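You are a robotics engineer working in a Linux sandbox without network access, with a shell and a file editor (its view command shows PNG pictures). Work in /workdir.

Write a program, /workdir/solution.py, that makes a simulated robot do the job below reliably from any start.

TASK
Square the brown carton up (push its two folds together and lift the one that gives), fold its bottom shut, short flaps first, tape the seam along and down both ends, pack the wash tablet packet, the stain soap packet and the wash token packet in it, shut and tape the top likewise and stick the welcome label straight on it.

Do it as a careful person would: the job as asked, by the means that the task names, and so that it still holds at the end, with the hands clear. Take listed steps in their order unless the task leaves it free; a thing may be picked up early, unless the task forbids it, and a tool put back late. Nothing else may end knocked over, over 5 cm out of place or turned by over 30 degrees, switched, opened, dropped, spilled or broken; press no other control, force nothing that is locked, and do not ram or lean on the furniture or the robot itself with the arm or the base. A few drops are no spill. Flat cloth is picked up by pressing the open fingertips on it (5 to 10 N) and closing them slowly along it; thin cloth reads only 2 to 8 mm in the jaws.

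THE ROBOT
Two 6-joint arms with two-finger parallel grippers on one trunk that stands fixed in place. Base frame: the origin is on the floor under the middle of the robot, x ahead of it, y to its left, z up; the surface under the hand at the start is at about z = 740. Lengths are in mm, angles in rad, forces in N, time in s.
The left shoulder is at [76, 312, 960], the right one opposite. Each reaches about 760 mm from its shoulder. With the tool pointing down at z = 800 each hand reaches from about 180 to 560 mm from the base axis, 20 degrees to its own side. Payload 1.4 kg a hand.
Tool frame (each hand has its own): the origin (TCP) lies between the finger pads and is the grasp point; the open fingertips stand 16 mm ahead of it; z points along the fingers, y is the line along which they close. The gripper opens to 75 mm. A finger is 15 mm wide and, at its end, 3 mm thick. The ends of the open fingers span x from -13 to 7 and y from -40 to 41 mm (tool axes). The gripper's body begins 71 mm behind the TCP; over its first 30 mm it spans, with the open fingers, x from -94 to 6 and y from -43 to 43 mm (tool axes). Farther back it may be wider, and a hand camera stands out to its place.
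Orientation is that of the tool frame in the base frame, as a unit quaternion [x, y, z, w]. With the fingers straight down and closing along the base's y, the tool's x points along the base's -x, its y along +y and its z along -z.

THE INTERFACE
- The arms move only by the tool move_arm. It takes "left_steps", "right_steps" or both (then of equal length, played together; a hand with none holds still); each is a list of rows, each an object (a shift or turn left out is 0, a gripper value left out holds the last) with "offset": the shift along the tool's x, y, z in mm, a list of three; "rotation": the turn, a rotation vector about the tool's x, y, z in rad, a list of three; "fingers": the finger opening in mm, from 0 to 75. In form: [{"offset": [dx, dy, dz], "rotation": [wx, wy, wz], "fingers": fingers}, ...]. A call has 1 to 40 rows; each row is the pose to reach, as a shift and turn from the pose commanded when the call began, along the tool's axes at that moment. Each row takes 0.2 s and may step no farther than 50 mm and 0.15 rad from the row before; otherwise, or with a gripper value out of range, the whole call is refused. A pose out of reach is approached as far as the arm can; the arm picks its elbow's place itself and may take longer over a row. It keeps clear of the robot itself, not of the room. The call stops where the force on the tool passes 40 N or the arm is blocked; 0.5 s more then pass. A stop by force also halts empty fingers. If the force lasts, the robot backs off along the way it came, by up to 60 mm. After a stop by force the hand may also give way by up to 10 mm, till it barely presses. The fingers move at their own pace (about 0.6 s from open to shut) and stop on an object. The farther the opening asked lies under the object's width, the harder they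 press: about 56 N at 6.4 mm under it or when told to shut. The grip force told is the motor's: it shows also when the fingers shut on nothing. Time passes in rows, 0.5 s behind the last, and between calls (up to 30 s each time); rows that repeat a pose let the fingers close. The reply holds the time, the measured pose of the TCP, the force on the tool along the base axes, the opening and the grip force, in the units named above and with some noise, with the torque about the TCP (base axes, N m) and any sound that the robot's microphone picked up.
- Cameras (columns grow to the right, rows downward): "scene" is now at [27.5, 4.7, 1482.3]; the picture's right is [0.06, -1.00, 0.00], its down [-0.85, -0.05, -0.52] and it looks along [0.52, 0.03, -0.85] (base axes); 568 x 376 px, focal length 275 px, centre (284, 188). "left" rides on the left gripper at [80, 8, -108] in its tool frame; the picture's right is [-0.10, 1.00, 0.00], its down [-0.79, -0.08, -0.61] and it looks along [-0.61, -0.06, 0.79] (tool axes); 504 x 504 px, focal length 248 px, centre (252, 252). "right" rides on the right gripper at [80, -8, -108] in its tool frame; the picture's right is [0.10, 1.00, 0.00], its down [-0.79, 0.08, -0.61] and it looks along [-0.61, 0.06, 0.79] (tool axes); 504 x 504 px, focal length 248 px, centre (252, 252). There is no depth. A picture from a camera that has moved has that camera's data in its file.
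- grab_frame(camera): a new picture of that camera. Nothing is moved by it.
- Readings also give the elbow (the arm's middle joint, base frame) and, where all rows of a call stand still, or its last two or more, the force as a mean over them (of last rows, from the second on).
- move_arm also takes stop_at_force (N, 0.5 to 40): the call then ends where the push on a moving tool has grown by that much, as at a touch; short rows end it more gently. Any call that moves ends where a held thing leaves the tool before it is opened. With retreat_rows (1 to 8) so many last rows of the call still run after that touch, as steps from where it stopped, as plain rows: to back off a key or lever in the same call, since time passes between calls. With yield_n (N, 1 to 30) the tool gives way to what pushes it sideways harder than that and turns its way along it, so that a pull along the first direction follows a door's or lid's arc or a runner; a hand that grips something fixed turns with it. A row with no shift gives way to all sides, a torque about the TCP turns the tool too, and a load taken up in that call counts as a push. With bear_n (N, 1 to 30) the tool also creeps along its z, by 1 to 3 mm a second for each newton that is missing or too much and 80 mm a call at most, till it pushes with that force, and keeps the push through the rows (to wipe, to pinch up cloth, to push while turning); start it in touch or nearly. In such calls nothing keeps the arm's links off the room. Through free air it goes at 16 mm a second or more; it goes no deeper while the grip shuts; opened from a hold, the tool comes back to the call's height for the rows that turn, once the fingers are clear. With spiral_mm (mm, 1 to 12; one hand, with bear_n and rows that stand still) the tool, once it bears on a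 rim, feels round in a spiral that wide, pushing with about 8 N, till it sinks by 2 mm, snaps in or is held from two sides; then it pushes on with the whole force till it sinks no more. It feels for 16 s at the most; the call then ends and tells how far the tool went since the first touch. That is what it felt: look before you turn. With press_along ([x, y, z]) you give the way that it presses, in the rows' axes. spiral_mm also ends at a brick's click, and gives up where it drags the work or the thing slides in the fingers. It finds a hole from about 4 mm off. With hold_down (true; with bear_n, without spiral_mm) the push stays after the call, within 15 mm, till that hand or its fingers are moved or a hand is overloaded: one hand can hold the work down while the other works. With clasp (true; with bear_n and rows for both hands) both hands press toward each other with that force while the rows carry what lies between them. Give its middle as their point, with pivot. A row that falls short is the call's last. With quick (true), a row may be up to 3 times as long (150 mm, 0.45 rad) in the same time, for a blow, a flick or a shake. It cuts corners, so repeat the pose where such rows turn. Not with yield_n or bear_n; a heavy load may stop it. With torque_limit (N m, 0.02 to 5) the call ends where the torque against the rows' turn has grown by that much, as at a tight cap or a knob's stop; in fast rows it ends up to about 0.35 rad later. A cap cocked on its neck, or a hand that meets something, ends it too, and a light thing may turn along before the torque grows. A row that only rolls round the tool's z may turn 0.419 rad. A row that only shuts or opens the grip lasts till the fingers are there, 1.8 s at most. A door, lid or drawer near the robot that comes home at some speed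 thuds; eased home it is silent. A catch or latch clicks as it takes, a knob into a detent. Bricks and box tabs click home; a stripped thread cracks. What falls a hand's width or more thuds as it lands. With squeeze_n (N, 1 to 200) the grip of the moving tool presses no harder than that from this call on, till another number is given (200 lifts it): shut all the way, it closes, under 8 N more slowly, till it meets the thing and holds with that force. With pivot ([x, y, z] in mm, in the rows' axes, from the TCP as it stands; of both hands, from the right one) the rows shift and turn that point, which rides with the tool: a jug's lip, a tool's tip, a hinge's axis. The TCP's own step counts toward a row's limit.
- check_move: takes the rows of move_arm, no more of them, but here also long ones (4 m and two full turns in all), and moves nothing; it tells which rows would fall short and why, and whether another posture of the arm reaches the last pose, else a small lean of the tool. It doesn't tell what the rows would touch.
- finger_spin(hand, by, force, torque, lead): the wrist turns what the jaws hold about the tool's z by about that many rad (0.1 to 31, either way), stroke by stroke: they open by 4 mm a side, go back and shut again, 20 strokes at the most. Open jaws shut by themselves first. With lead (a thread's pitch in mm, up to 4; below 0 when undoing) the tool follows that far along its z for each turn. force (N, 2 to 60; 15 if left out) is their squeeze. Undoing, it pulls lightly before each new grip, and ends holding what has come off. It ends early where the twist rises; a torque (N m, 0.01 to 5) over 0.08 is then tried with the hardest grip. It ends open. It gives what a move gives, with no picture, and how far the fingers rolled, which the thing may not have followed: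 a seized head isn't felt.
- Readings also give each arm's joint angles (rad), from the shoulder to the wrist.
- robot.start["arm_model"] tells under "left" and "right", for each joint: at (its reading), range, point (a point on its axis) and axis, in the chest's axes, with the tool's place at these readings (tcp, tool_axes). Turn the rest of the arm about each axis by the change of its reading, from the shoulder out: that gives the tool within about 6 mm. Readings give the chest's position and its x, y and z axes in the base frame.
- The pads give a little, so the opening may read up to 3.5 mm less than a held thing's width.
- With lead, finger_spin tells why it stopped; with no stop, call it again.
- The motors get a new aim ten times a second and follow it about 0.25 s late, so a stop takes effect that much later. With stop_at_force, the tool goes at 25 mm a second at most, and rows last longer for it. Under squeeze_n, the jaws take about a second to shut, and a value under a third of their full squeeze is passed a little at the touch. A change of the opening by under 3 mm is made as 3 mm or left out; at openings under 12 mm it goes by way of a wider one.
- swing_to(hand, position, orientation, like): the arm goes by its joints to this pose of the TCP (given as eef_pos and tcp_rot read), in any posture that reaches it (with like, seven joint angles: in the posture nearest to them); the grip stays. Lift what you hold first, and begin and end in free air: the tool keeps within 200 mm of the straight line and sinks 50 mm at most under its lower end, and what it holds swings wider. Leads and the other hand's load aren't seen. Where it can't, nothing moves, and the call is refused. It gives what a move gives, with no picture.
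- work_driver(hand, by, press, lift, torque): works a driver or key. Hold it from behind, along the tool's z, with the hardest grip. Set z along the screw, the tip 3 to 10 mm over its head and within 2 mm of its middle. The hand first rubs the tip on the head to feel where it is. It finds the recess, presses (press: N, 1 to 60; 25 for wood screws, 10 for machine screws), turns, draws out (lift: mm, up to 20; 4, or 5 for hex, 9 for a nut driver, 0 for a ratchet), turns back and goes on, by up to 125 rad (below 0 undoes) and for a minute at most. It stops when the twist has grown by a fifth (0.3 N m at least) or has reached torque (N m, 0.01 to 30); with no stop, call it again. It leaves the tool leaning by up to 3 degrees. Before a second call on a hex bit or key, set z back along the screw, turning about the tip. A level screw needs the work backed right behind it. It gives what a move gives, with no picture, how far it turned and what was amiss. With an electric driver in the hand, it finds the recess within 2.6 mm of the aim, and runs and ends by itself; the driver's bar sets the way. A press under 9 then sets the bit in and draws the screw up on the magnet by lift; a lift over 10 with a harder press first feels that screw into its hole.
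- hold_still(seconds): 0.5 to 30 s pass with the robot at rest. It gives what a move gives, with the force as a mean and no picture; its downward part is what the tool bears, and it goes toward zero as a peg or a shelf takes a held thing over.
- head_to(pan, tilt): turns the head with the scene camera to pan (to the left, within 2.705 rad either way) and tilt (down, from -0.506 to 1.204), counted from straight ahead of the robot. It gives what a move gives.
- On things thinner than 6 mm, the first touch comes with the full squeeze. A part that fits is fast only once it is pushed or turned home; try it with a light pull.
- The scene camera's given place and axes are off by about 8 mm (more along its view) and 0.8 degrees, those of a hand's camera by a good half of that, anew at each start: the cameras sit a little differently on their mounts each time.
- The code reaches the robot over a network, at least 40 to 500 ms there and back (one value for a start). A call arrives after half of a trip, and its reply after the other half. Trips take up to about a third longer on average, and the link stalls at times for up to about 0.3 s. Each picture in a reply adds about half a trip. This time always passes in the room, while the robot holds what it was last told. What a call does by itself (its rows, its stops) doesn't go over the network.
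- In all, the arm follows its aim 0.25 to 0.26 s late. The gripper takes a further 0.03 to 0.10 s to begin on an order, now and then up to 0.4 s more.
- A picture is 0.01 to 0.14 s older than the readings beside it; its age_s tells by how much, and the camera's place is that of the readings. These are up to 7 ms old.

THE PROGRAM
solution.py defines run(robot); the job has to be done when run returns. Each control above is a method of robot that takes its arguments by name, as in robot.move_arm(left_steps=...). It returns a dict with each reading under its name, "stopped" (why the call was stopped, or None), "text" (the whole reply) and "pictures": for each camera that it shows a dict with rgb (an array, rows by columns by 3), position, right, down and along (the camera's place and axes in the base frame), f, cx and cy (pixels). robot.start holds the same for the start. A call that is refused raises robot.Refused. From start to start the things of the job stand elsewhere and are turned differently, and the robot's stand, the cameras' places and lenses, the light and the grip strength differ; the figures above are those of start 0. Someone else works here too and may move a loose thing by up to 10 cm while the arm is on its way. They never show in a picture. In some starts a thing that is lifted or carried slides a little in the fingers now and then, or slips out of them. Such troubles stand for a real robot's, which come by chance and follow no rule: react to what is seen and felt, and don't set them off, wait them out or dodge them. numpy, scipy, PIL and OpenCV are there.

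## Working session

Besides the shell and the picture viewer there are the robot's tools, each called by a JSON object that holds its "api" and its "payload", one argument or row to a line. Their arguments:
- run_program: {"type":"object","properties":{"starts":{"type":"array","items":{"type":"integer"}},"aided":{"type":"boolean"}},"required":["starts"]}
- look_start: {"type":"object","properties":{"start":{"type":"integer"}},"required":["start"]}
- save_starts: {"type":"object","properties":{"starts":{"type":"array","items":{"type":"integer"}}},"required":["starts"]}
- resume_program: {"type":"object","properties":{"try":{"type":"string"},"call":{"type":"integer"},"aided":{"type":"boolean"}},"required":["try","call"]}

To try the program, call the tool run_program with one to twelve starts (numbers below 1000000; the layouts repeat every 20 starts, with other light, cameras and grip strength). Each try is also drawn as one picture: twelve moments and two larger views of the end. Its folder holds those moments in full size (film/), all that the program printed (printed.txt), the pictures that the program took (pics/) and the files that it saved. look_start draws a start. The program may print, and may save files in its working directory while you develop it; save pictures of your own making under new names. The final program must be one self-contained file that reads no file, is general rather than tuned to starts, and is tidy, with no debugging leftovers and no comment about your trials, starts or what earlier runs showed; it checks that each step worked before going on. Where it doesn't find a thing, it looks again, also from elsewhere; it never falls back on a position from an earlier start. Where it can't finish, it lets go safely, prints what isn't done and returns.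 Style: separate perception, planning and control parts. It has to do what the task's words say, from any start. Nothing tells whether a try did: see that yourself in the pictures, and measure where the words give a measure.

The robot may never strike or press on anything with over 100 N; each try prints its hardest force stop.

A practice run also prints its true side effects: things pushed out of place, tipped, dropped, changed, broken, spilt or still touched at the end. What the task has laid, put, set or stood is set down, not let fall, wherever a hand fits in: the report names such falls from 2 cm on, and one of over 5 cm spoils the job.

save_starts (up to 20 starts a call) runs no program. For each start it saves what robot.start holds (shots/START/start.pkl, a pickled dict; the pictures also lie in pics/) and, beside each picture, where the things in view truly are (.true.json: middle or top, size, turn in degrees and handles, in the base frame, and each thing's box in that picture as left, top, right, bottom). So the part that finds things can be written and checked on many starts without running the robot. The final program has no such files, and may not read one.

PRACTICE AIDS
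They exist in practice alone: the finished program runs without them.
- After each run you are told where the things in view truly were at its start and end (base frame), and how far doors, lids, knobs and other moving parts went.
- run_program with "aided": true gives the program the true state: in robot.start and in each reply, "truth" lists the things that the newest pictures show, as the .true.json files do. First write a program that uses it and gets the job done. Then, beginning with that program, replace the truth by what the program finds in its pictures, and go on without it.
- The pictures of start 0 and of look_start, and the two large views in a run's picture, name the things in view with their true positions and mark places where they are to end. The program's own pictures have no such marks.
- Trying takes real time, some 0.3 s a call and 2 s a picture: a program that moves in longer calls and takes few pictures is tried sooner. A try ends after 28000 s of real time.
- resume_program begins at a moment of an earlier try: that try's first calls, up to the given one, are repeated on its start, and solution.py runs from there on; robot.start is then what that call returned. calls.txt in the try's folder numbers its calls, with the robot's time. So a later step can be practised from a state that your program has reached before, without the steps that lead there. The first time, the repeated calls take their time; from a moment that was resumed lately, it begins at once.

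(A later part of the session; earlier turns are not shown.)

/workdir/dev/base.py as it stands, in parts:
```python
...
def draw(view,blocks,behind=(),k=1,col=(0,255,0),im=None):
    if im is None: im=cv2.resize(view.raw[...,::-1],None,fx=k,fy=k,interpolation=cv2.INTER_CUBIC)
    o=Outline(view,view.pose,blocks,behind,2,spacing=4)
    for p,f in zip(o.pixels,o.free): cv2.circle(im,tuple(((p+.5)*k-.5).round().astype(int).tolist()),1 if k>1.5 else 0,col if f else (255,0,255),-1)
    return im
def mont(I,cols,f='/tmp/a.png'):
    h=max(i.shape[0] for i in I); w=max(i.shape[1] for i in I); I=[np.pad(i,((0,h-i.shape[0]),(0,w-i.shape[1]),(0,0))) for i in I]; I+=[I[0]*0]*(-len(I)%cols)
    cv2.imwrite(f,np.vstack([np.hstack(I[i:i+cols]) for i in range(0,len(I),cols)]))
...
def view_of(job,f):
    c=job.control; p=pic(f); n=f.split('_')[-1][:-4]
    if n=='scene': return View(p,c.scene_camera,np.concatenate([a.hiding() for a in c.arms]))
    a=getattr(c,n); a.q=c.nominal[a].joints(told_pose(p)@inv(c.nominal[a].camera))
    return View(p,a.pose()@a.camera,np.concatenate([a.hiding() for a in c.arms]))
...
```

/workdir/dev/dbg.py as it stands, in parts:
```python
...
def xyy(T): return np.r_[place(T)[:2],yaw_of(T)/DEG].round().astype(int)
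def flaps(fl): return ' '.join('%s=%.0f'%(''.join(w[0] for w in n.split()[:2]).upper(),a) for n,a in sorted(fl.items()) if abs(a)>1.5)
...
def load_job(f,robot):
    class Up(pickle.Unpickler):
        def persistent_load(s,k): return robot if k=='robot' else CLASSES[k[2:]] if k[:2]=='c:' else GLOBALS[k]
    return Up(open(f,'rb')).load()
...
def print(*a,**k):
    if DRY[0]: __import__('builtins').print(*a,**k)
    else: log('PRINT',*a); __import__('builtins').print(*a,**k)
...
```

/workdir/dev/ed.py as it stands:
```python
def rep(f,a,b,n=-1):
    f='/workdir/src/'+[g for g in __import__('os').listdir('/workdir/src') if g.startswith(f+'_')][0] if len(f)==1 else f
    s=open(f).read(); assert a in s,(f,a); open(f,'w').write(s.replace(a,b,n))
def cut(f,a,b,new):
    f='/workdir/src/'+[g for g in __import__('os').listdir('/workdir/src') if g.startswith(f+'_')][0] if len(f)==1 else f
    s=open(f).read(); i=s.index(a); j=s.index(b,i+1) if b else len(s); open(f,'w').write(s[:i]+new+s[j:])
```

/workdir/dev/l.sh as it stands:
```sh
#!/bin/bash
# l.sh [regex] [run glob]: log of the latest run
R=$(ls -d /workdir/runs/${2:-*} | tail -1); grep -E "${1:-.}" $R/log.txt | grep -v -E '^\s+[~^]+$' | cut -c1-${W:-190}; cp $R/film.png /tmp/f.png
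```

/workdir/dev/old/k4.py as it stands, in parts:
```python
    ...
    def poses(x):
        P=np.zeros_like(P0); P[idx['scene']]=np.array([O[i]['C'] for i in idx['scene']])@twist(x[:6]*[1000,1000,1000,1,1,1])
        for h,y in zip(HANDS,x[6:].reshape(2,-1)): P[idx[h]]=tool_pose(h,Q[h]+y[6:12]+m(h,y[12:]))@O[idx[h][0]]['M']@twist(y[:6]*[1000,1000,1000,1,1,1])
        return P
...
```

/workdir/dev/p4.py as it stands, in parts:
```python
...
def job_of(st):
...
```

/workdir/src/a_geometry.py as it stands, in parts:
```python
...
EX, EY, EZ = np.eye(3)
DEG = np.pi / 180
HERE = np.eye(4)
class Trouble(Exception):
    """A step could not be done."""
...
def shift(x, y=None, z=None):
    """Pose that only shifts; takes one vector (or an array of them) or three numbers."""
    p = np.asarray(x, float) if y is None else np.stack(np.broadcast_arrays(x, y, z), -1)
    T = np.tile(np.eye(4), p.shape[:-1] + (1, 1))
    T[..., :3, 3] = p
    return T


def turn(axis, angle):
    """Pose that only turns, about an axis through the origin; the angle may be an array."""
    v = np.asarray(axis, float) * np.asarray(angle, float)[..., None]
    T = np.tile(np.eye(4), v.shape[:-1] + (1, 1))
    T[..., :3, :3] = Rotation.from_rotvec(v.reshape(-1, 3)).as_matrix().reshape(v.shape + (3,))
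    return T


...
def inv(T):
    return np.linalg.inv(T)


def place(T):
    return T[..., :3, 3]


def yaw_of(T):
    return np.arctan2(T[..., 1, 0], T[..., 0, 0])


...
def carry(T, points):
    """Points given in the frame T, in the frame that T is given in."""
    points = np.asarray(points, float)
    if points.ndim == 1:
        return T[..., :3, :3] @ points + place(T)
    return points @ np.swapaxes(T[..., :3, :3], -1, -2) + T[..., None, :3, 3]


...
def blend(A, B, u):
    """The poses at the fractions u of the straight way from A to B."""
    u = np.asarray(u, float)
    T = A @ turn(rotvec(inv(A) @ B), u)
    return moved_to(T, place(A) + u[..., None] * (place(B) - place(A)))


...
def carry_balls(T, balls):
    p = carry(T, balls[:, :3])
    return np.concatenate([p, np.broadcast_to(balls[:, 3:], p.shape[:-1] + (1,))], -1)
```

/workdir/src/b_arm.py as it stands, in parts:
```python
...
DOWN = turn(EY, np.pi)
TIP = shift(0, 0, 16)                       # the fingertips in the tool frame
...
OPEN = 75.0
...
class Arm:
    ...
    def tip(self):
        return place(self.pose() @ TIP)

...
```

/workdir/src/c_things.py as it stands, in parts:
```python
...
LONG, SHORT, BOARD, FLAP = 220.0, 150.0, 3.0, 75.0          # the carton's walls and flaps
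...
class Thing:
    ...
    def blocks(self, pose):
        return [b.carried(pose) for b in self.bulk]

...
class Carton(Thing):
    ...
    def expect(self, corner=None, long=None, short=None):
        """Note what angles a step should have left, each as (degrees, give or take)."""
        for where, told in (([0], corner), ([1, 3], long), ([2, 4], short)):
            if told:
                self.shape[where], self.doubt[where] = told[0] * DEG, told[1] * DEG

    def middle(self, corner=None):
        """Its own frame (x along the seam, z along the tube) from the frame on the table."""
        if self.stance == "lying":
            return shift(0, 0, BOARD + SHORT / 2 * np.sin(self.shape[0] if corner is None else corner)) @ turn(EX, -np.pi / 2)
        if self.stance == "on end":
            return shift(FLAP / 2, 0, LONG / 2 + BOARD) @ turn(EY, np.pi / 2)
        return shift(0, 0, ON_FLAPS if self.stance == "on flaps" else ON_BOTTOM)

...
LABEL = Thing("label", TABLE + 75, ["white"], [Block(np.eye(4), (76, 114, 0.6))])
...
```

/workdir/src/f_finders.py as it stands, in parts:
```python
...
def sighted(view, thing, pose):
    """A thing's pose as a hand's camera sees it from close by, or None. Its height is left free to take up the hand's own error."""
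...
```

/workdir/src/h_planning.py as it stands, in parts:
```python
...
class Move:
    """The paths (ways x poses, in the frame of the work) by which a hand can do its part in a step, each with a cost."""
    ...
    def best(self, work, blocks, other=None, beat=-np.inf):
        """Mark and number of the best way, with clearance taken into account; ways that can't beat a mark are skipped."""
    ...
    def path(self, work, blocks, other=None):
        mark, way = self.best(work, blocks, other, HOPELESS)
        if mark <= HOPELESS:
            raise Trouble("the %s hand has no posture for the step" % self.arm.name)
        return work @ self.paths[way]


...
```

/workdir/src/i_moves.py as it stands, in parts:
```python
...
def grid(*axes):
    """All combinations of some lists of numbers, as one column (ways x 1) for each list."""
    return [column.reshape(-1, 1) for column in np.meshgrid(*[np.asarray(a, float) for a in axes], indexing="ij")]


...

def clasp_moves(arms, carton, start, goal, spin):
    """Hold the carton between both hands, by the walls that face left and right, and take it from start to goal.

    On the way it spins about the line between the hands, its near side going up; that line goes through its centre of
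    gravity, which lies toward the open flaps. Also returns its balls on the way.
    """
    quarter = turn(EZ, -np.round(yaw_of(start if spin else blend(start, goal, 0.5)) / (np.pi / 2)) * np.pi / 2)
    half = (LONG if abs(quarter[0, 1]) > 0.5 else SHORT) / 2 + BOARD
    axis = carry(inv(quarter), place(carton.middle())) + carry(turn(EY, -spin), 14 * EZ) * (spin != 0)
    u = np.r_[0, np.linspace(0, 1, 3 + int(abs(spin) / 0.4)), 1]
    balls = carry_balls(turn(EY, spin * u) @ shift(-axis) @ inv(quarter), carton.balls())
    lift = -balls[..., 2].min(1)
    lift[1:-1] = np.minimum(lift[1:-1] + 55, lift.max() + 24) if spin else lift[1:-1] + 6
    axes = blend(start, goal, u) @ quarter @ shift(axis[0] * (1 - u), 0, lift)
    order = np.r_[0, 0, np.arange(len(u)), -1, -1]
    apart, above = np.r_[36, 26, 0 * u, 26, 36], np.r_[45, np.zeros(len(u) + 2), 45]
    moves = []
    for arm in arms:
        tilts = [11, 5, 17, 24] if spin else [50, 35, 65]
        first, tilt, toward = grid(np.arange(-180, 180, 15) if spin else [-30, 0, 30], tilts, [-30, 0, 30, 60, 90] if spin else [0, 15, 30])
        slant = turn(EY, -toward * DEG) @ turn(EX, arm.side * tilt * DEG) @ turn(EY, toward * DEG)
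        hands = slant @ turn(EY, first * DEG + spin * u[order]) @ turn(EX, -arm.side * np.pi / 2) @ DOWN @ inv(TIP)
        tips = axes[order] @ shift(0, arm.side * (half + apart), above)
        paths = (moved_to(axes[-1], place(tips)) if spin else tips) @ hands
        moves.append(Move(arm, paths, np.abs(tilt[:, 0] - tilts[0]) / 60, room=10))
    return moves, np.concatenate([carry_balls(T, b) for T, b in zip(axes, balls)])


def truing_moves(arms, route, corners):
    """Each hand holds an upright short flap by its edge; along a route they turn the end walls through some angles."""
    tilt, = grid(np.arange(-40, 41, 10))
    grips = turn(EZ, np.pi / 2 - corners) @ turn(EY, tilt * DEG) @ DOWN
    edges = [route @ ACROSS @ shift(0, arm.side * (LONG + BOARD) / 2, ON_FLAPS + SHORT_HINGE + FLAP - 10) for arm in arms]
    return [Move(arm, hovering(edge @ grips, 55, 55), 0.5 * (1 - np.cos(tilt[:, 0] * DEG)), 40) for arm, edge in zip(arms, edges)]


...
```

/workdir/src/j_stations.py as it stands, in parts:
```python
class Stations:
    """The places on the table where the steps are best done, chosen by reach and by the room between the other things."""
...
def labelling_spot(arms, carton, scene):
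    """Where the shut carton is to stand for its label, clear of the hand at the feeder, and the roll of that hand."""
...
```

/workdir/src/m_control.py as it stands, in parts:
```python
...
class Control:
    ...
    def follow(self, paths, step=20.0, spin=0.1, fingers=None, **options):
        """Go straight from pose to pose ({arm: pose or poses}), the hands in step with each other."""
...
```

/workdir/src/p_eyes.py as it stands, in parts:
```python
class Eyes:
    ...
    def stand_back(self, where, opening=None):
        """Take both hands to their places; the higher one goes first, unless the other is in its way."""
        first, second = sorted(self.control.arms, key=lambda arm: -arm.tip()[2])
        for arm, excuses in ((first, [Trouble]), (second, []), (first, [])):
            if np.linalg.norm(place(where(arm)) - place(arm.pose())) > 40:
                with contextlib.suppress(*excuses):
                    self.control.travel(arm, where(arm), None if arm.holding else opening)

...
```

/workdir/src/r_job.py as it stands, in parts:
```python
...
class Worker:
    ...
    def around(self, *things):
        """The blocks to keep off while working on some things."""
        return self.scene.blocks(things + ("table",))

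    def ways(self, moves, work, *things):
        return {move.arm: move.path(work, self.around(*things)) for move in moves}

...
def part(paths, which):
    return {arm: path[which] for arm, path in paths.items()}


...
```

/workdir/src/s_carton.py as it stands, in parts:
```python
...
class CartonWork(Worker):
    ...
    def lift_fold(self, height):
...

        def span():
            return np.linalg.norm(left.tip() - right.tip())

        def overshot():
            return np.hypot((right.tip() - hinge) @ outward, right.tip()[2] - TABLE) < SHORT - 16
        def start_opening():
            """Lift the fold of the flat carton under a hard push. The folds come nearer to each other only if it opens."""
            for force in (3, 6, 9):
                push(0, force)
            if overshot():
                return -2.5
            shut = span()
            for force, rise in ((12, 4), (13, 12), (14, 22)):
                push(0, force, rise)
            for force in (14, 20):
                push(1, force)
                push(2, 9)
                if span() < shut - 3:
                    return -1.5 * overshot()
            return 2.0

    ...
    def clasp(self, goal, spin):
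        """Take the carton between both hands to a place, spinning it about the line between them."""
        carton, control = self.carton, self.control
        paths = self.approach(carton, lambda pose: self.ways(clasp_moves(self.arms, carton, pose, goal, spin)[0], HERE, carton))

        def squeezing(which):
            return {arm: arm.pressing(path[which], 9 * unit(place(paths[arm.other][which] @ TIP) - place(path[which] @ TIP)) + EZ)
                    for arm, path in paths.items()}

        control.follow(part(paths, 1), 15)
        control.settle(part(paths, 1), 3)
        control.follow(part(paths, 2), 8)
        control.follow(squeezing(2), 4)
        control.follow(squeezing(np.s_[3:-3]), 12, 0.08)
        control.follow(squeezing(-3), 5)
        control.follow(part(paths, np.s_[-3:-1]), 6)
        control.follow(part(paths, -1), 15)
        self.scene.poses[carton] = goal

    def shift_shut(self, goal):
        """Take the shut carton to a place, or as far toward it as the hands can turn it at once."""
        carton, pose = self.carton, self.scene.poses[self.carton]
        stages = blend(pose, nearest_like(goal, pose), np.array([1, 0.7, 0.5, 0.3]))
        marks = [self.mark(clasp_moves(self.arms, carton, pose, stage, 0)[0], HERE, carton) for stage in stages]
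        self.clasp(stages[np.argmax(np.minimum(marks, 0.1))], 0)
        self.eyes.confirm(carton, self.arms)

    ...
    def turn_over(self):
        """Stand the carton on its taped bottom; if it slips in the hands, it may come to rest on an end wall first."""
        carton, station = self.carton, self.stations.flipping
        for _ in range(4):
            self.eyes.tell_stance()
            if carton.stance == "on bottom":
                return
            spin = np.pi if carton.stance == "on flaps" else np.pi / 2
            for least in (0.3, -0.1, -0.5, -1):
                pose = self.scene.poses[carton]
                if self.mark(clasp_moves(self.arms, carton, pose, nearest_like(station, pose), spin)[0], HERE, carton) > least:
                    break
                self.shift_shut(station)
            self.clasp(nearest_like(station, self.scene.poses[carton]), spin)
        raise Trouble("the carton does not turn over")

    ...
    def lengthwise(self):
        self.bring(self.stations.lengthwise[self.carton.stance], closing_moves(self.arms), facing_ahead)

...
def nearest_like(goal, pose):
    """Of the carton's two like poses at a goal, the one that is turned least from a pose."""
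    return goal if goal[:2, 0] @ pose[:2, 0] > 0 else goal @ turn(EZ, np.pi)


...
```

```bash
cd /workdir/dev; python3 - <<'E'
from ed import *
cut('i','def clasp_moves(','def truing_moves','''def clasp_moves(arms, carton, start, goal, spin):
    """Hold the carton between both hands, by the walls that face left and right, and take it from start to goal.

    On the way it spins about the line between the hands, its near side going up; that line goes through its centre of
    gravity, which lies toward the open flaps. Also returns its balls on the way.
    """
    quarter = turn(EZ, -np.round(yaw_of(start if spin else blend(start, goal, 0.5)) / (np.pi / 2)) * np.pi / 2)
    half = (LONG if abs(quarter[0, 1]) > 0.5 else SHORT) / 2 + BOARD
    axis = carry(inv(quarter), place(carton.middle())) + carry(turn(EY, -spin), (14 if spin else 22) * EZ)
    u = np.r_[0, np.linspace(0, 1, 3 + int(abs(spin) / 0.4)), 1]
    balls = carry_balls(turn(EY, spin * u) @ shift(-axis) @ inv(quarter), carton.balls())
    lift = -balls[..., 2].min(1)
    lift[1:-1] = np.minimum(lift[1:-1] + 55, lift.max() + 24) if spin else lift[1:-1] + 6
    axes = blend(start, goal, u) @ quarter @ shift(axis[0] * (1 - u), 0, lift)
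    order = np.r_[0, 0, np.arange(len(u)), -1, -1]
    apart, above = np.r_[36, 26, 0 * u, 26, 36], np.r_[45, np.zeros(len(u) + 2), 45]
    first, tilt, toward = grid(np.arange(-180, 180, 15), [11, 6, 14] if spin else [11, 14, 50], [-30, 0, 30, 60, 90])
    cost = np.abs(tilt - 11) / 60 + 0.3 * (tilt > 14)       # slanting fingertips slip on a wall, so they can only push it
    moves = []
    for arm in arms:
        slant = turn(EY, -toward * DEG) @ turn(EX, arm.side * tilt * DEG) @ turn(EY, toward * DEG)
        hands = slant @ turn(EY, first * DEG + spin * u[order]) @ turn(EX, -arm.side * np.pi / 2) @ DOWN @ inv(TIP)
        moves.append(Move(arm, axes[order] @ shift(0, arm.side * (half + apart), above) @ hands, cost[:, 0], room=10))
    return moves, np.concatenate([carry_balls(T, b) for T, b in zip(axes, balls)])


''')
E
cat > t_cl.py <<'E'
import sys; sys.argv=['x']; __name__='x'
exec(open('p4.py').read())
def desc(J,c,a,b,spin):
    out=[]
    for m in clasp_moves(J.arms,c,a,b,spin)[0]:
        mark,w=m.best(HERE,J.around(c)); i=np.unravel_index(w,(24,3,5)); out.append('%s %.2f(%d,%d,%d)'%(m.arm.name[0],mark,i[0]*15-180,([11,6,14] if spin else [11,14,50])[i[1]],i[2]*30-30))
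    return ' '.join(out)
for st in map(int,os.environ['S'].split()):
    try: J=job_of(st)
    except FileNotFoundError: print(st,'no data'); continue
    J.eyes.stand_back(rest_pose,OPEN)
    c=J.carton; J.stations=S=Stations(J.scene,J.arms,c)
    for p in PACKETS: J.scene.poses.pop(p,None)
    c.stance='on flaps'; c.expect(corner=(90,1),long=(90,1),short=(90,1)); a=J.scene.poses[c]=S.lengthwise['on flaps']; f=S.flipping
    print(st,'len',xyy(a),'flip',xyy(f),'direct',desc(J,c,a,f,np.pi),'| at',desc(J,c,f,f,np.pi),'| shift',desc(J,c,a,f,0))
    c.stance='on bottom'; a=J.scene.poses[c]=S.lengthwise['on bottom']
    spot,roll=labelling_spot(J.arms,c,J.scene); spot=nearest_like(spot,a)
    print('    len',xyy(a),'label',xyy(spot),*['| '+desc(J,c,p,q,0) for p,q in [(a,spot),(a,blend(a,spot,.5)),(blend(a,spot,.5),spot)]],flush=True)
E
(S="19 8 10 11 12 13" OMP_NUM_THREADS=1 python3 t_cl.py > /tmp/o1 2>&1 &  S="14 15 16 17 18 20 21" OMP_NUM_THREADS=1 python3 t_cl.py > /tmp/o2 2>&1; wait); cat /tmp/o1 /tmp/o2 | cut -c1-250
```

```text
19 len [386  30 -15] flip [326 -15 -10] direct l -5.23(-15,14,-30) r 0.54(-165,14,-30) | at l 0.08(-165,14,60) r 0.03(-150,14,0) | shift l 0.12(45,14,60) r 0.93(0,14,30)
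    len [410  90 -20] label [410  90  15] | l 0.05(45,50,30) r 0.64(0,14,0) | l 0.05(75,50,30) r 0.87(-45,14,0) | l 0.56(30,14,30) r 0.63(-30,14,30)
8 len [422  30 -20] flip [434   0   0] direct l -6.12(-15,14,-30) r -0.79(-180,14,0) | at l 0.49(-165,14,60) r 0.49(-165,14,60) | shift l 0.05(45,50,30) r 0.76(-135,14,30)
    len [434  90 -20] label [434  90  15] | l 0.05(45,50,30) r 0.65(-30,14,0) | l 0.05(75,50,30) r 0.95(-15,14,0) | l 0.56(30,14,30) r 0.65(-30,14,0)
10 len [422  30 -20] flip [446   0   0] direct l -6.12(-15,14,-30) r 0.54(-165,14,-30) | at l 0.64(-165,14,60) r 0.64(-165,14,60) | shift l 0.05(45,50,30) r 0.76(-135,14,30)
    len [434  90 -20] label [434  90  15] | l 0.05(45,50,30) r 0.65(-30,14,0) | l 0.05(75,50,30) r 0.95(-15,14,0) | l 0.56(30,14,30) r 0.65(-30,14,0)
11 len [386  30 -15] flip [494  75  10] direct l -5.35(-15,14,-30) r -3.23(-180,14,0) | at l 0.62(-165,14,60) r 0.61(-165,14,60) | shift l 0.12(45,14,60) r 0.70(-105,14,30)
    len [434  90 -20] label [482 -15  15] | l 0.05(30,50,30) r 0.05(15,50,30) | l 0.05(60,50,30) r 0.85(-105,14,0) | l 0.66(30,14,0) r 0.05(-105,50,30)
12 len [386  30 -15] flip [398  30   0] direct l -5.23(-15,14,-30) r -0.36(-165,14,0) | at l 0.36(-165,14,60) r 0.38(-165,11,30) | shift l 0.12(45,14,60) r 0.95(-75,14,30)
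    len [386 150 -10] label [386 150  15] | l 0.05(90,50,0) r 0.82(-120,14,0) | l 0.05(105,50,0) r 1.00(-30,11,0) | l 0.29(15,14,30) r 0.95(-45,14,30)
13 len [386  30 -15] flip [446   0   0] direct l -5.49(-15,14,-30) r 0.26(-180,14,0) | at l 0.64(-165,14,60) r 0.64(-165,14,60) | shift l 0.12(45,14,60) r 0.75(-105,14,30)
    len [434  90 -20] label [434  90  15] | l 0.05(45,50,30) r 0.65(-30,14,0) | l 0.05(75,50,30) r 0.95(-15,14,0) | l 0.56(30,14,30) r 0.65(-30,14,0)
14 len [386  30 -15] flip [446   0   0] direct l -5.49(-15,14,-30) r 0.26(-180,14,0) | at l 0.64(-165,14,60) r 0.64(-165,14,60) | shift l 0.12(45,14,60) r 0.75(-105,14,30)
    len [434  90 -20] label [434  90  15] | l 0.05(45,50,30) r 0.65(-30,14,0) | l 0.05(75,50,30) r 0.95(-15,14,0) | l 0.56(30,14,30) r 0.65(-30,14,0)
15 len [386  30 -15] flip [446   0   0] direct l -5.49(-15,14,-30) r 0.54(-165,14,-30) | at l 0.64(-165,14,60) r 0.64(-165,14,60) | shift l 0.12(45,14,60) r 0.75(-105,14,30)
    len [434  90 -20] label [434  90  15] | l 0.05(45,50,30) r 0.65(-30,14,0) | l 0.05(75,50,30) r 0.95(-15,14,0) | l 0.56(30,14,30) r 0.65(-30,14,0)
16 len [386  30 -15] flip [482  90  10] direct l -5.23(-15,14,-30) r 0.46(-165,14,0) | at l 0.50(-165,14,60) r 0.69(-165,14,60) | shift l 0.12(45,14,60) r 0.78(-105,14,30)
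    len [434  90 -20] label [434  90  15] | l 0.05(45,50,30) r 0.65(-30,14,0) | l 0.05(75,50,30) r 0.95(-15,14,0) | l 0.56(30,14,30) r 0.65(-30,14,0)
17 len [422  30 -20] flip [434   0   0] direct l -6.12(-15,14,-30) r -0.25(-165,14,0) | at l 0.49(-165,14,60) r 0.49(-165,14,60) | shift l 0.05(45,50,30) r 0.76(-135,14,30)
    len [434  90 -20] label [434  90  15] | l 0.05(45,50,30) r 0.65(-30,14,0) | l 0.05(75,50,30) r 0.95(-15,14,0) | l 0.56(30,14,30) r 0.65(-30,14,0)
18 len [386  30 -15] flip [446   0   0] direct l -5.49(-15,14,-30) r -3.47(-165,14,0) | at l 0.64(-165,14,60) r 0.64(-165,14,60) | shift l 0.12(45,14,60) r 0.75(-105,14,30)
    len [434  90 -20] label [434  90  15] | l 0.05(45,50,30) r 0.65(-30,14,0) | l 0.05(75,50,30) r 0.95(-15,14,0) | l 0.56(30,14,30) r 0.65(-30,14,0)
20 no data
21 no data
```

```bash
cd /workdir/dev; python3 - <<'E'
from ed import *
rep('i','''    first, tilt, toward = grid(np.arange(-180, 180, 15), [11, 6, 14] if spin else [11, 14, 50], [-30, 0, 30, 60, 90])
    cost = np.abs(tilt - 11) / 60 + 0.3 * (tilt > 14)       # slanting fingertips slip on a wall, so they can only push it
''','''    first, tilt, toward = grid(np.arange(-180, 180, 15), [11, 7, 14] if spin else [11, 14, 50], [-30, 0, 30, 60, 90])
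    cost = np.interp(tilt, [7, 11, 14, 50], [0, 0, 0.25, 0.95])     # slanting fingertips slip on a wall and can only push it
''')
rep('s','''        control.follow(squeezing(2), 4)
        control.follow(squeezing(np.s_[3:-3]), 12, 0.08)
        control.follow(squeezing(-3), 5)
        control.follow(part(paths, np.s_[-3:-1]), 6)
        control.follow(part(paths, -1), 15)
        self.scene.poses[carton] = goal
''','''        control.follow(squeezing(2), 4)
        span = self.span()
        for some in np.array_split(np.arange(3, len(paths[self.left]) - 3), 1 + int(spin)):
            control.follow(squeezing(some), 12, 0.08)
            if self.span() < span - 18:     # the fingertips have slipped off the walls
                control.follow({arm: shift(0, 0, np.array([0, 40])) @ path[some[-1]] @ shift(0, 0, -30) for arm, path in paths.items()}, 10)
                return
        control.follow(squeezing(-3), 5)
        control.follow(part(paths, np.s_[-3:-1]), 6)
        control.follow(part(paths, -1), 15)
        self.scene.poses[carton] = goal
''')
rep('s','''        def span():
            return np.linalg.norm(left.tip() - right.tip())

''','')
rep('s','shut = span()','shut = self.span()')
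rep('s','if span() < shut - 3','if self.span() < shut - 3')
rep('r','''    def ways(self, moves''','''    def span(self):
        """How far the two hands' fingertips are from each other."""
        return np.linalg.norm(self.left.tip() - self.right.tip())

    def ways(self, moves''')
E
sed -i 's/\[11,6,14\]/[11,7,14]/' t_cl.py
(S="19 8 11" OMP_NUM_THREADS=1 python3 t_cl.py > /tmp/o1 2>&1 &  S="12 16 18" OMP_NUM_THREADS=1 python3 t_cl.py > /tmp/o2 2>&1; wait); cat /tmp/o1 /tmp/o2 | cut -c1-250
```

```text
19 len [386  30 -15] flip [326 -15 -10] direct l -5.34(0,11,-30) r 0.34(-165,14,-30) | at l -0.12(-165,14,60) r -0.17(-150,14,0) | shift l 0.05(60,50,30) r 0.86(-30,11,30)
    len [410  90 -20] label [410  90  15] | l 0.05(45,50,30) r 0.44(0,14,0) | l 0.05(75,50,30) r 0.67(-45,14,0) | l 0.36(30,14,30) r 0.50(-30,11,30)
8 len [422  30 -20] flip [434  15   0] direct l -6.20(0,11,-30) r -0.58(-165,14,0) | at l 0.41(-165,11,60) r 0.36(-165,11,60) | shift l 0.05(45,50,30) r 0.72(-120,11,30)
    len [434  90 -20] label [434  90  15] | l 0.05(45,50,30) r 0.52(-45,11,0) | l 0.05(75,50,30) r 0.75(-45,11,0) | l 0.36(30,14,30) r 0.52(-45,11,0)
11 len [386  30 -15] flip [482  75  10] direct l -5.50(-15,14,-30) r 0.12(-165,14,0) | at l 0.48(-165,11,60) r 0.49(-165,11,60) | shift l 0.05(-90,50,60) r 0.57(-120,11,30)
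    len [434  90 -20] label [482 -15  15] | l 0.05(30,50,30) r 0.05(15,50,30) | l 0.05(60,50,30) r 0.72(-45,11,0) | l 0.53(30,11,0) r 0.05(45,50,30)
12 len [386  30 -15] flip [386  30   0] direct l -5.34(0,11,-30) r 0.31(-165,14,0) | at l 0.07(-165,11,60) r 0.60(-165,11,30) | shift l 0.05(45,50,30) r 0.85(-90,11,30)
    len [386 150 -10] label [386 150  15] | l 0.05(90,50,0) r 0.67(-45,11,0) | l 0.05(105,50,0) r 1.00(-30,11,0) | l 0.09(15,14,30) r 0.92(-120,11,30)
16 len [386  30 -15] flip [470  90  10] direct l -5.36(-15,11,-30) r 0.31(-165,14,0) | at l 0.36(-165,11,60) r 0.42(-165,14,60) | shift l 0.05(-30,50,30) r 0.66(-120,11,30)
    len [434  90 -20] label [434  90  15] | l 0.05(45,50,30) r 0.52(-45,11,0) | l 0.05(75,50,30) r 0.75(-45,11,0) | l 0.36(30,14,30) r 0.52(30,11,0)
18 len [386  30 -15] flip [434   0   0] direct l -5.74(-15,14,-30) r -0.12(-180,14,0) | at l 0.48(-165,11,60) r 0.48(-165,11,60) | shift l 0.05(-90,50,60) r 0.61(-120,11,30)
    len [434  90 -20] label [434  90  15] | l 0.05(45,50,30) r 0.52(-45,11,0) | l 0.05(75,50,30) r 0.75(-45,11,0) | l 0.36(30,14,30) r 0.52(-45,11,0)
```

```bash
cd /workdir/dev; python3 - <<'E'
from ed import *
rep('s','''        marks = [self.mark(clasp_moves(self.arms, carton, pose, stage, 0)[0], HERE, carton) for stage in stages]
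        self.clasp(stages[np.argmax(np.minimum(marks, 0.1))], 0)
''','''        marks = [sorted(self.mark([move], HERE, carton) for move in clasp_moves(self.arms, carton, pose, stage, 0)[0]) for stage in stages]
        self.clasp(stages[np.minimum(marks, [0.04, 0.2]).sum(1).argmax()], 0)      # one hand with a good hold is enough
''')
cut('s','''            for least in (0.3''','''        raise Trouble("the carton does not turn''','''            for slack in (0.1, 0.3, 0.6, 1.0):
                if ease(self.scene.poses[carton]) > ease(station) - slack:
                    break
                self.shift_shut(station)
            self.clasp(nearest_like(station, self.scene.poses[carton]), spin)
''')
rep('s','''self.stations.flipping
        for _ in range(4):''','''self.stations.flipping

        def ease(pose):
            return self.mark(clasp_moves(self.arms, carton, pose, nearest_like(station, pose), spin)[0], HERE, carton)

        for _ in range(4):''')
E
cat ../src/g_checks.py; sed -n '/^def fit_outline/,$p' ../src/d_outlines.py; grep -n "def sighted" -A22 ../src/f_finders.py; W=200 ./l.sh "peel|SEE.*label|RAISE" 099_start19 | tail -30
```

```text
# ======================================================================================================================
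# Perception: telling whether a step has worked
# ======================================================================================================================


def colour_share(views, points, colours, behind=()):
    """The greatest share of some points that has one of some colours, in any view that shows a good part of them."""
    found = [view.sample(coloured(view, colours), view.project(points))[view.shows(points, behind)] for view in views]
    return max((shown.mean() for shown in found if len(shown) > len(points) / 3), default=0.0)


def gone(view, thing, pose, behind):
    """Whether bare table shows where a thing should be."""
    drawn = silhouette(view, thing.outline(pose)) & open_to_view(view, behind)
    return drawn.sum() > 40 and coloured(view, ["table"])[drawn].mean() > 0.4


def likeliest(view, cartons, table, behind):
    """Of some shapes that the carton may have, the one whose silhouette fits the view best."""
    return max(cartons, key=lambda carton: max((overlap for overlap, _ in rough_poses(view, carton, table, behind)), default=0))


def short_flaps_in(view, middle):
    """Whether both short flaps lie level, bright against the dark gap between them. `middle` has its y away from the camera."""
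    def brightness(xs):
        points = carry(middle, [(x, y, SHORT_HINGE) for x in xs for y in (12, 22, 32, 42)])
        return np.median(view.sample(view.tones, view.project(points))[:, 0])

    return all(brightness(end * np.array([50, 58, 66])) - brightness(end * np.array([8, 14, 20])) > 0.25 for end in (1, -1))


def long_flap_fold(views, carton, pose, flap, behind):
    """The angle by which a long flap of the standing carton is folded in, judged by where its rim shows best."""
    def support(angle):
        blocks = carton.outline(pose, (angle - carton.shape[flap]) * np.eye(5)[flap])
        own = blocks.pop(3 * flap - 2)
        rims = [Outline(view, view.pose, [own], blocks + behind, 3) for view in views]
        return sum((rim.likely.max(1) - 0.25) @ (rim.local[:, 2] > -0.4) for rim in rims)

    return max(np.arange(-12, 93, 4) * DEG, key=support)


def seam_taped(views, middle):
    """Whether tape lies on both long flaps all along the seam."""
    return all(colour_share(views, carry(middle, [(x, y, LONG_HINGE + 2) for x in np.linspace(-95, 95, 20)]), ["tape"]) > 0.8 for y in (-8, 8))


def half_shut(views, table, behind, last):
    """Shape and pose of the carton with one taped end: on its open flaps, on an end wall or on its bottom."""
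    on_flaps, on_end, on_bottom = shapes = Carton("on flaps", 90, 90), Carton("on end", 90, 90), Carton("on bottom", 90)
    on_bottom.expect(corner=(90, 4), long=(0, 4), short=(0, 4))
    fits = {shape: fit for shape in shapes if (fit := find(views, shape, table, behind, last))}
    if not fits:
        raise Trouble("the carton is not to be found")
    shape = max(fits, key=lambda shape: fits[shape][2])
    pose = fits[shape][0]
    if shape is not on_end:
        shape = on_flaps if seam_taped(views, pose @ on_flaps.middle()) else on_bottom
    return shape, pose


def shows_inside(view, packet, middle):
    """Whether a packet's colour shows through the mouth of the open carton."""
    mouth = silhouette(view, [Block(middle @ shift(0, 0, SHORT_HINGE), (LONG, SHORT, 1))])
    return np.sum(mouth & coloured(view, [packet.colours[0] + " in the carton"])) > 60


def fit_outline(views, model, spread, start=None, behind=(), rounds=4, tries=400):
    """Find the numbers x for which the edges of model(x) = (blocks, camera poses) lie on edges in the views.

    x is expected within `spread` of zero. Returns x, its information matrix and the share of the outline that was found.
    """
    spread = np.asarray(spread, float)
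    x = np.zeros(len(spread)) if start is None else start / spread
    rng = np.random.default_rng(0)
    for n in range(rounds):
        searching = n == 0 and tries > 0
        reach = 40 if searching else 12 if n == 1 else 6
        blocks, poses = model(x * spread)
        outlines = [Outline(v, T, blocks, behind, reach) for v, T in zip(views, poses)]
        likely, at = np.concatenate([o.likely for o in outlines]), np.concatenate([o.at for o in outlines])
        if len(at) < 8:
            return x * spread, np.diag(spread ** -2), 0.0
        weight = np.where(np.concatenate([o.free for o in outlines]), 1.0, 0.35)
        J = []
        for dx in 0.01 * np.eye(len(x)):
            blocks, poses = model((x + dx) * spread)
            J.append(100 * np.concatenate([o.offsets(blocks, T) for o, T in zip(outlines, poses)]))
        J = np.array(J).T
        best = np.argsort(-likely, 1)[:, :7 if searching else 3]
        likely, at = np.take_along_axis(likely, best, 1), np.take_along_axis(at, best, 1)
        steps = np.r_[np.zeros((1, len(x))), rng.normal(size=(tries if searching else 0, len(x))) - x]
        for blur in (6, 4, 3, 2, 1.5, 1) if searching else (3, 2, 1.2, 0.8, 0.8)[max(0, n - 1):]:
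            for _ in range(3):
                miss = at - (steps @ J.T)[..., None]
                match = likely * np.exp(-0.5 * (miss / blur) ** 2)
                share = match / (match.sum(-1, keepdims=True) + 0.15) * weight[:, None] / (4 * blur ** 2)
                H = (J.T * share.sum(-1)[:, None, :]) @ J + np.eye(len(x))
                pull = (share * miss).sum(-1) @ J - (x + steps)
                steps = steps + np.linalg.solve(H, pull[..., None])[..., 0]
            score = match.max(-1) @ weight - ((x + steps) ** 2).sum(1)
            order = np.argsort(-score)[:max(1, len(steps) // 3)]
            steps, H, match = steps[order], H[order], match[order]
        x = x + steps[0]
    found = np.sum((match[0].max(-1) > 0.15) & (weight == 1)) / max(8, np.sum(weight == 1))
    return x * spread, H[0] / np.outer(spread, spread), found


130:def sighted(view, thing, pose):
131-    """A thing's pose as a hand's camera sees it from close by, or None. Its height is left free to take up the hand's own error."""
132-    def moved(x):
133-        return shift(0, 0, x[3]) @ slid(pose, x)
134-
135-    x, _, share = fit_outline([view], lambda x: (thing.outline(moved(x)), [view.pose]), [8, 8, 0.1, 6], tries=200)
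136-    return moved(x) if share > 0.8 else None
137-
138-
139-def seen_grip(views, thing, hand, grip):
140-    """The grip on a thing that may have slid or turned between the pads, from the scene camera's view and the hand's own."""
141-    def slipped(x):
142-        return grip @ shift(x[:3]) @ turn(EY, x[3])
143-
144-    def model(x):
145-        return thing.outline(hand @ inv(slipped(x))), [shift(x[4:]) @ views[0].pose, views[1].pose]
146-
147-    fits = [fit_outline(views, model, [7, 1, 2, 0.1, 3, 3, 3], tilt * DEG * np.eye(7)[3], tries=150) for tilt in (0, -9, 9)]
148-    x, _, share = max(fits, key=lambda fit: fit[2])
149-    return slipped(x) if share > 0.65 else grip
150-
151-
152-def find(views, thing, table, behind=(), last=None):
SEE #48 label 1.69 [ 473 -215 -101] err [-17.5  -4.5  -1. ]
RAISE the carton does not turn over turn_over:2322 < step:2989 < attempt:2747 < run:2994 < <module>:74 < _run_code:88 < _run_module_as_main:203
RAISE the carton does not turn over turn_over:2322 < step:2989 < attempt:2747 < run:2994 < <module>:74 < _run_code:88 < _run_module_as_main:203
STEP peel_label 
SEE #914 label 1.65 [ 469 -215 -100] err [-21.   -3.8   0.2]
RAISE the label has stayed on its feeder peel_label:2676 < stick_label:2653 < step:2989 < attempt:2747 < run:2994 < <module>:74 < _run_code:88 < _run_module_as_main:203
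STEP peel_label 
SEE #934 label 1.68 [ 469 -215 -100] err [-20.7  -3.7   0.2]
RAISE the label has stayed on its feeder peel_label:2676 < stick_label:2653 < step:2989 < attempt:2747 < run:2994 < <module>:74 < _run_code:88 < _run_module_as_main:203
STEP peel_label 
SEE #956 label 1.67 [ 469 -215 -100] err [-20.5  -3.7   0.3]
RAISE the label has stayed on its feeder peel_label:2676 < stick_label:2653 < step:2989 < attempt:2747 < run:2994 < <module>:74 < _run_code:88 < _run_module_as_main:203
STEP peel_label 
SEE #976 label 1.66 [ 469 -215 -100] err [-21.2  -3.8   0.3]
RAISE the label has stayed on its feeder peel_label:2676 < stick_label:2653 < step:2989 < attempt:2747 < run:2994 < <module>:74 < _run_code:88 < _run_module_as_main:203
```

```bash
cd /workdir/dev; W=170 ./l.sh "." 099_start19 | sed -n '/STEP peel_label/,/RAISE/p' | head -24; grep -n "grab_frame" /workdir/runs/099_start19/calls.txt | tail -32 | head -8; ls /workdir/runs/099_start19/pics/*.png | sed 's/.*\///' | sort -n | tail -34 | paste -s; for s in 18 20 21; do W=170 ./l.sh "." 099_start$s | sed -n '/STEP peel_label/,/CK/p' | grep -v box | head -14; done
```

```text
STEP peel_label 
   #912 t1780 r [ 392 -199  830] lag [1 1 1] F [ 1 -1  2] w 34.0 m0.35
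SEE #914 label 1.65 [ 469 -215 -100] err [-21.   -3.8   0.2]
   #915 t1783 r [ 387 -201  830] lag [ 0 -1  1] F [ 1 -1  0] w 34.0 m0.32
   #917 t1784 r [ 374 -203  830] lag [ 0  0 -2] F [ 1  1 -1] w 34.0 m0.29
   #918 t1785 r [ 375 -202  835] lag [ 0  0 -2] F [ 1  0 -2] w 34.0 m0.28
   #919 t1787 r [ 416 -208  821] lag [0 1 2] F [-1 -1  1] w 34.0 m0.32
   #921 t1789 r [ 417 -212  820] lag [1 2 2] F [0 1 2] w 34.0 m0.30
   #922 t1790 r [ 418 -213  819] lag [1 1 2] F [0 0 1] w 6.0 m0.28
   #923 t1791 r [ 417 -213  817] lag [0 1 0] F [0 0 0] w 0.0 m0.29
   #924 t1796 r [ 397 -210  957] lag [ 0 -1 -2] F [-1 -3 -1] w 0.0 m0.46
RAISE the label has stayed on its feeder peel_label:2676 < stick_label:2653 < step:2989 < attempt:2747 < run:2994 < <module>:74 < _run_code:88 < _run_module_as_main:203
STEP peel_label 
   #932 t1813 r [ 388 -200  830] lag [1 1 1] F [-1  0  2] w 34.0 m0.33
SEE #934 label 1.68 [ 469 -215 -100] err [-20.7  -3.7   0.2]
   #935 t1815 r [ 388 -200  830] lag [1 1 1] F [1 0 0] w 34.0 m0.33
   #937 t1817 r [ 374 -205  829] lag [ 0 -1 -3] F [1 1 0] w 34.0 m0.28
   #938 t1818 r [ 376 -203  837] lag [ 1 -2 -1] F [ 1  1 -4] w 34.0 m0.29
   #939 t1819 r [ 375 -202  835] lag [ 0 -2 -1] F [ 1  0 -2] w 34.0 m0.30
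   #940 t1821 r [ 416 -210  820] lag [-1 -1  1] F [-2  0  3] w 34.0 m0.31
   #942 t1823 r [ 418 -212  819] lag [0 1 1] F [ 1  1 -3] w 34.0 m0.30
   #943 t1824 r [ 416 -212  818] lag [-1  0  0] F [-2  0  2] w 34.0 m0.31
   #944 t1825 r [ 418 -213  820] lag [ 0 -1  1] F [-1 -2 -2] w 34.0 m0.30
   #945 t1826 r [ 418 -212  819] lag [0 0 0] F [0 0 0] w 6.0 m0.30
914:914 1780.9 s grab_frame
916:916 1782.9 s grab_frame
920:920 1787.6 s grab_frame
925:925 1796.4 s grab_frame
928:928 1804.0 s grab_frame
929:929 1804.6 s grab_frame
930:930 1805.1 s grab_frame
931:931 1806.6 s grab_frame
945_right.png	948_scene.png	949_right.png	951_right.png	955_right.png	960_right.png	963_scene.png	964_left.png	965_right.png	966_scene.png	968_scene.png	969_right.png	971_right.png	976_right.png	983_right.png	985_scene.png	986_left.png	987_right.png	988_scene.png	990_scene.png	991_right.png	993_right.png	998_right.png	1003_right.png	1005_scene.png	1006_left.png	1007_right.png	1008_scene.png	1010_scene.png	1011_right.png	1013_right.png	1018_right.png	1025_right.png	1028_scene.png
STEP peel_label 
   #756 t1212 r [ 502 -291  832] lag [-1 -1  0] F [-2  0  1] w 34.0 m0.39
SEE #758 label 2.00 [ 580 -270  -73] err [-4.  -7.4  0.4]
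   #759 t1213 r [ 502 -293  832] lag [0 2 0] F [ 0 -1 -1] w 34.0 m0.38
   #761 t1216 r [ 541 -284  813] lag [-2  0  2] F [ 0 -1  2] w 34.0 m0.39
   #763 t1217 r [ 543 -280  813] lag [-1 -1  2] F [-1 -1  1] w 34.0 m0.39
   #764 t1218 r [ 543 -281  809] lag [-1 -1  0] F [-1  0  0] w 34.0 m0.39
   #765 t1218 r [ 542 -281  808] lag [-2 -1 -4] F [ 0  1 -1] w 34.0 m0.39
   #766 t1220 r [ 543 -281  810] lag [-1  0 -2] F [-3  0  1] w 7.0 m0.39
   #767 t1222 r [ 547 -281  822] lag [ 3  0 11] F [-1  0  1] w 0.3 m0.39
   #768 t1226 r [ 523 -287  947] lag [-1  0 -5] F [ 1  0 -1] w 0.3 m0.39
CK peel_label 770
STEP peel_label 
   #812 t1569 r [ 481 -264  841] lag [2 2 6] F [-1  0  2] w 33.8 m0.33
SEE #814 label 1.95 [ 556 -263  -85] err [-10.   -8.1  -0.9]
   #815 t1571 r [ 479 -270  839] lag [3 0 5] F [1 0 0] w 33.8 m0.33
   #817 t1573 r [ 480 -272  834] lag [2 0 4] F [-1  0  1] w 33.8 m0.35
   #818 t1575 r [ 521 -267  817] lag [2 1 7] F [-2 -1  2] w 33.8 m0.44
   #820 t1577 r [ 521 -266  811] lag [3 0 7] F [-1 -1  1] w 33.8 m0.48
   #821 t1578 r [ 520 -265  809] lag [4 0 5] F [ 1  0 -2] w 33.8 m0.50
   #822 t1579 r [ 520 -265  810] lag [4 1 5] F [-1  0 -1] w 33.8 m0.48
   #823 t1581 r [ 524 -265  823] lag [ 8  1 18] F [0 0 3] w 6.8 m0.47
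   #824 t1582 r [ 524 -264  822] lag [ 9  1 18] F [-1  0  1] w 0.0 m0.45
   #825 t1587 r [ 498 -270  953] lag [-1 -3  2] F [ 0  1 -2] w 0.0 m0.54
CK peel_label 827
STEP peel_label 
   #739 t1225 r [ 385 -352  842] lag [3 3 2] F [ 2 -2  0] w 34.0 m0.30
SEE #741 label 2.00 [ 456 -345  -86] err [-8.3 -5.  -0.5]
   #742 t1227 r [ 382 -349  839] lag [ 1  2 -1] F [ 0 -1 -1] w 34.0 m0.28
   #744 t1228 r [ 381 -351  843] lag [ 3 -1  0] F [ 1  0 -3] w 34.0 m0.28
   #745 t1229 r [ 377 -349  842] lag [2 0 0] F [ 3 -1 -3] w 34.0 m0.27
   #746 t1231 r [ 409 -347  812] lag [-3  0 -1] F [-2  1  2] w 34.0 m0.35
   #748 t1232 r [ 414 -346  814] lag [-2  0 -1] F [ 0 -1 -1] w 34.0 m0.35
   #749 t1233 r [ 414 -346  814] lag [ 0  0 -1] F [ 2  0 -2] w 34.0 m0.35
   #750 t1234 r [ 413 -346  813] lag [ 2  0 -1] F [ 1  0 -1] w 34.0 m0.35
   #751 t1235 r [ 413 -346  813] lag [ 2  0 -1] F [-1  0  1] w 7.0 m0.35
   #752 t1239 r [ 420 -347  829] lag [ 9 -1 15] F [-2  0  4] w 0.2 m0.35
   #753 t1243 r [ 391 -346  950] lag [ 0  2 -3] F [ 0  1 -1] w 0.2 m0.57
CK peel_label 755
```

```bash
cd /workdir/dev; cat > /tmp/m.py <<'E'
import cv2,glob,sys,os,numpy as np
def picat(run,call):
    d='/workdir/runs/'+run
    F=sorted(glob.glob(d+'/pics/*.png'),key=lambda s:int(os.path.basename(s).split('_')[0]))
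    calls=[int(l.split()[0]) for l in open(d+'/calls.txt') if 'grab_frame' in l]; calls=calls[-len(F):]
    return dict(zip(calls,F[-len(calls):]))[call]
if __name__=='__main__':
    I=[]
    for a in sys.argv[1:]:
        r,c=a.split(':'); I.append(cv2.imread(picat(r,int(c))))
    h=max(i.shape[0] for i in I); w=max(i.shape[1] for i in I); I=[np.pad(i,((0,h-i.shape[0]),(0,w-i.shape[1]),(0,0))) for i in I]
    n=min(3,len(I)) if len(I)!=4 else 2; I+=[I[0]*0]*(-len(I)%n)
    cv2.imwrite('/tmp/a.png',np.vstack([np.hstack(I[i:i+n]) for i in range(0,len(I),n)]))
E
cp /tmp/m.py pv.py; python3 pv.py 099_start19:916 099_start19:920 099_start18:762 099_start21:747
```

```text
(no output)
```

View /tmp/a.png

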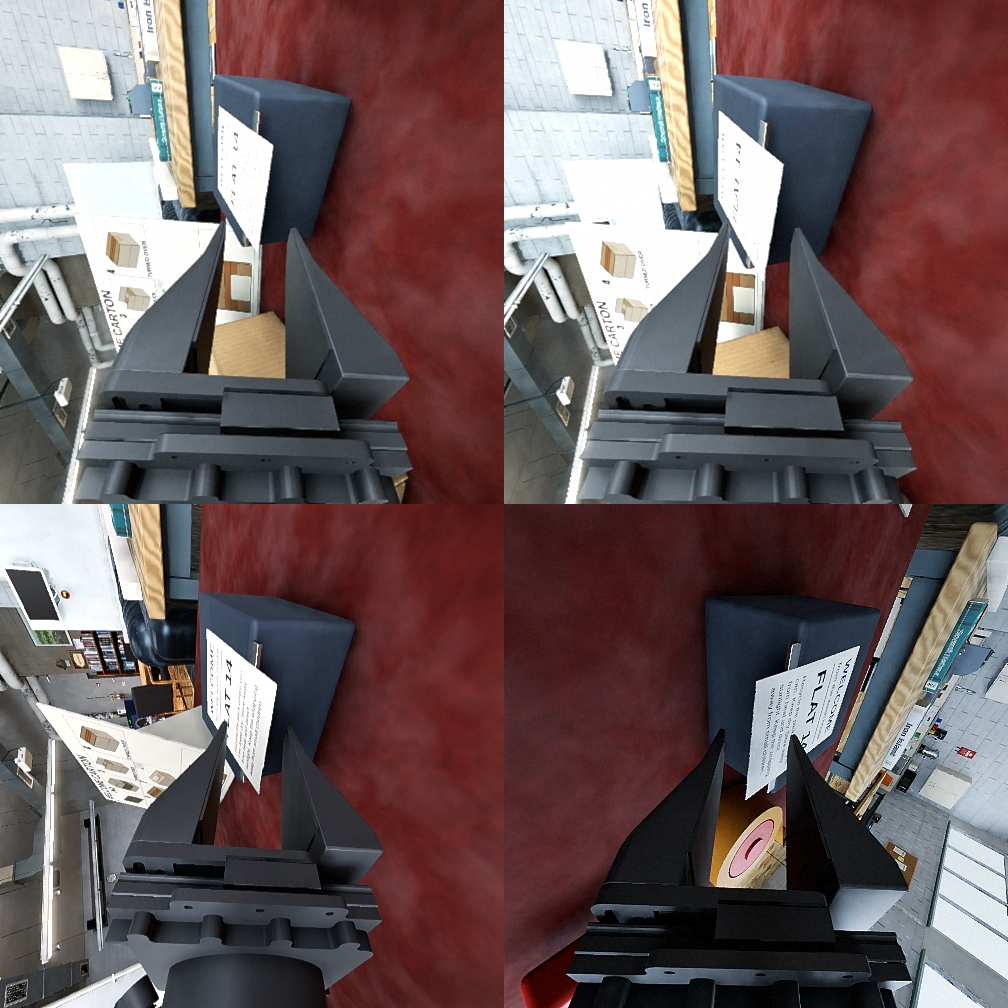

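```bash
cd /workdir/dev; python3 - <<'E'
import json,glob
for st in (19,18,1):
  for f in sorted(glob.glob(f'/workdir/shots/{st}/pics/*scene*.true.json')):
    for t in json.load(open(f)) if isinstance(json.load(open(f)),list) else json.load(open(f)).get('things',[]):
        if 'label' in t['name'] or 'feeder' in t['name']: print(st,{k:v for k,v in t.items() if k!='box'})
E
cat > t_sg.py <<'E'
from base import *
from pv import picat
I=[]
for run,ck,calls in [('099_start19','shift_shut_911',(916,920)),('099_start18','peel_label',(760,762)),('099_start21','peel_label',(743,747)),('099_start20','peel_label',(816,819))]:
    J=load_job(glob.glob(f'/workdir/runs/{run}/ck_{ck}*')[0],None)[0]; L=J.scene.poses[LABEL]
    for c in calls:
        try: v=view_of(J,picat(run,c))
        except KeyError: print('no',c); continue
        s=sighted(v,LABEL,L)
        print(run,c,None if s is None else place(inv(L)@s), 'tip',carry(inv(L),J.right.tip()))
        im=draw(v,LABEL.blocks(L),col=(0,255,255)); im=draw(v,LABEL.blocks(s),im=im) if s is not None else im
        I.append(cv2.resize(im[40:320,150:400],None,fx=1.5,fy=1.5))
mont(I,4)
E
python3 t_sg.py
```

```text
19 {'name': 'welcome label', 'centre': [490.0, -211.0, 815.0], 'size': [76.0, 114.0, 0.0], 'yaw': -100.0, 'tilt': 0, 'foot_top_z': [814.0, 816.0]}
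19 {'name': 'label feeder', 'centre': [515.0, -216.0, 777.0], 'size': [120.0, 118.0, 75.0], 'yaw': -100.0, 'tilt': 0, 'foot_top_z': [740.0, 815.0]}
18 {'name': 'welcome label', 'centre': [584.0, -263.0, 815.0], 'size': [76.0, 114.0, 0.0], 'yaw': -73.0, 'tilt': 0, 'foot_top_z': [814.0, 816.0]}
1 {'name': 'welcome label', 'centre': [464.0, -340.0, 815.0], 'size': [76.0, 114.0, 0.0], 'yaw': -85.0, 'tilt': 0, 'foot_top_z': [814.0, 816.0]}
1 {'name': 'label feeder', 'centre': [490.0, -338.0, 777.0], 'size': [120.0, 118.0, 75.0], 'yaw': -85.0, 'tilt': 0, 'foot_top_z': [740.0, 815.0]}
099_start19 916 [  3.  -12.8   5. ] tip [  0.9 -86.4  15.8]
099_start19 920 [  5.5 -12.    5.1] tip [  2.6 -57.    6.5]
099_start18 760 [ 1.3  2.1 -1. ] tip [  0.8 -81.2  15.4]
099_start18 762 [-0.7  2.1 -1.2] tip [  3.6 -41.4  -2.8]
099_start21 743 [-1.2  1.4  0.6] tip [ -1.1 -76.4  22.9]
099_start21 747 [-1.3  1.4  0.7] tip [ -1.7 -48.5  -4.3]
099_start20 816 [ 1.2  4.1 -1.9] tip [ -0.5 -78.4  23. ]
099_start20 819 [-1.3  3.9 -1.9] tip [  0.3 -36.7   1.3]
```

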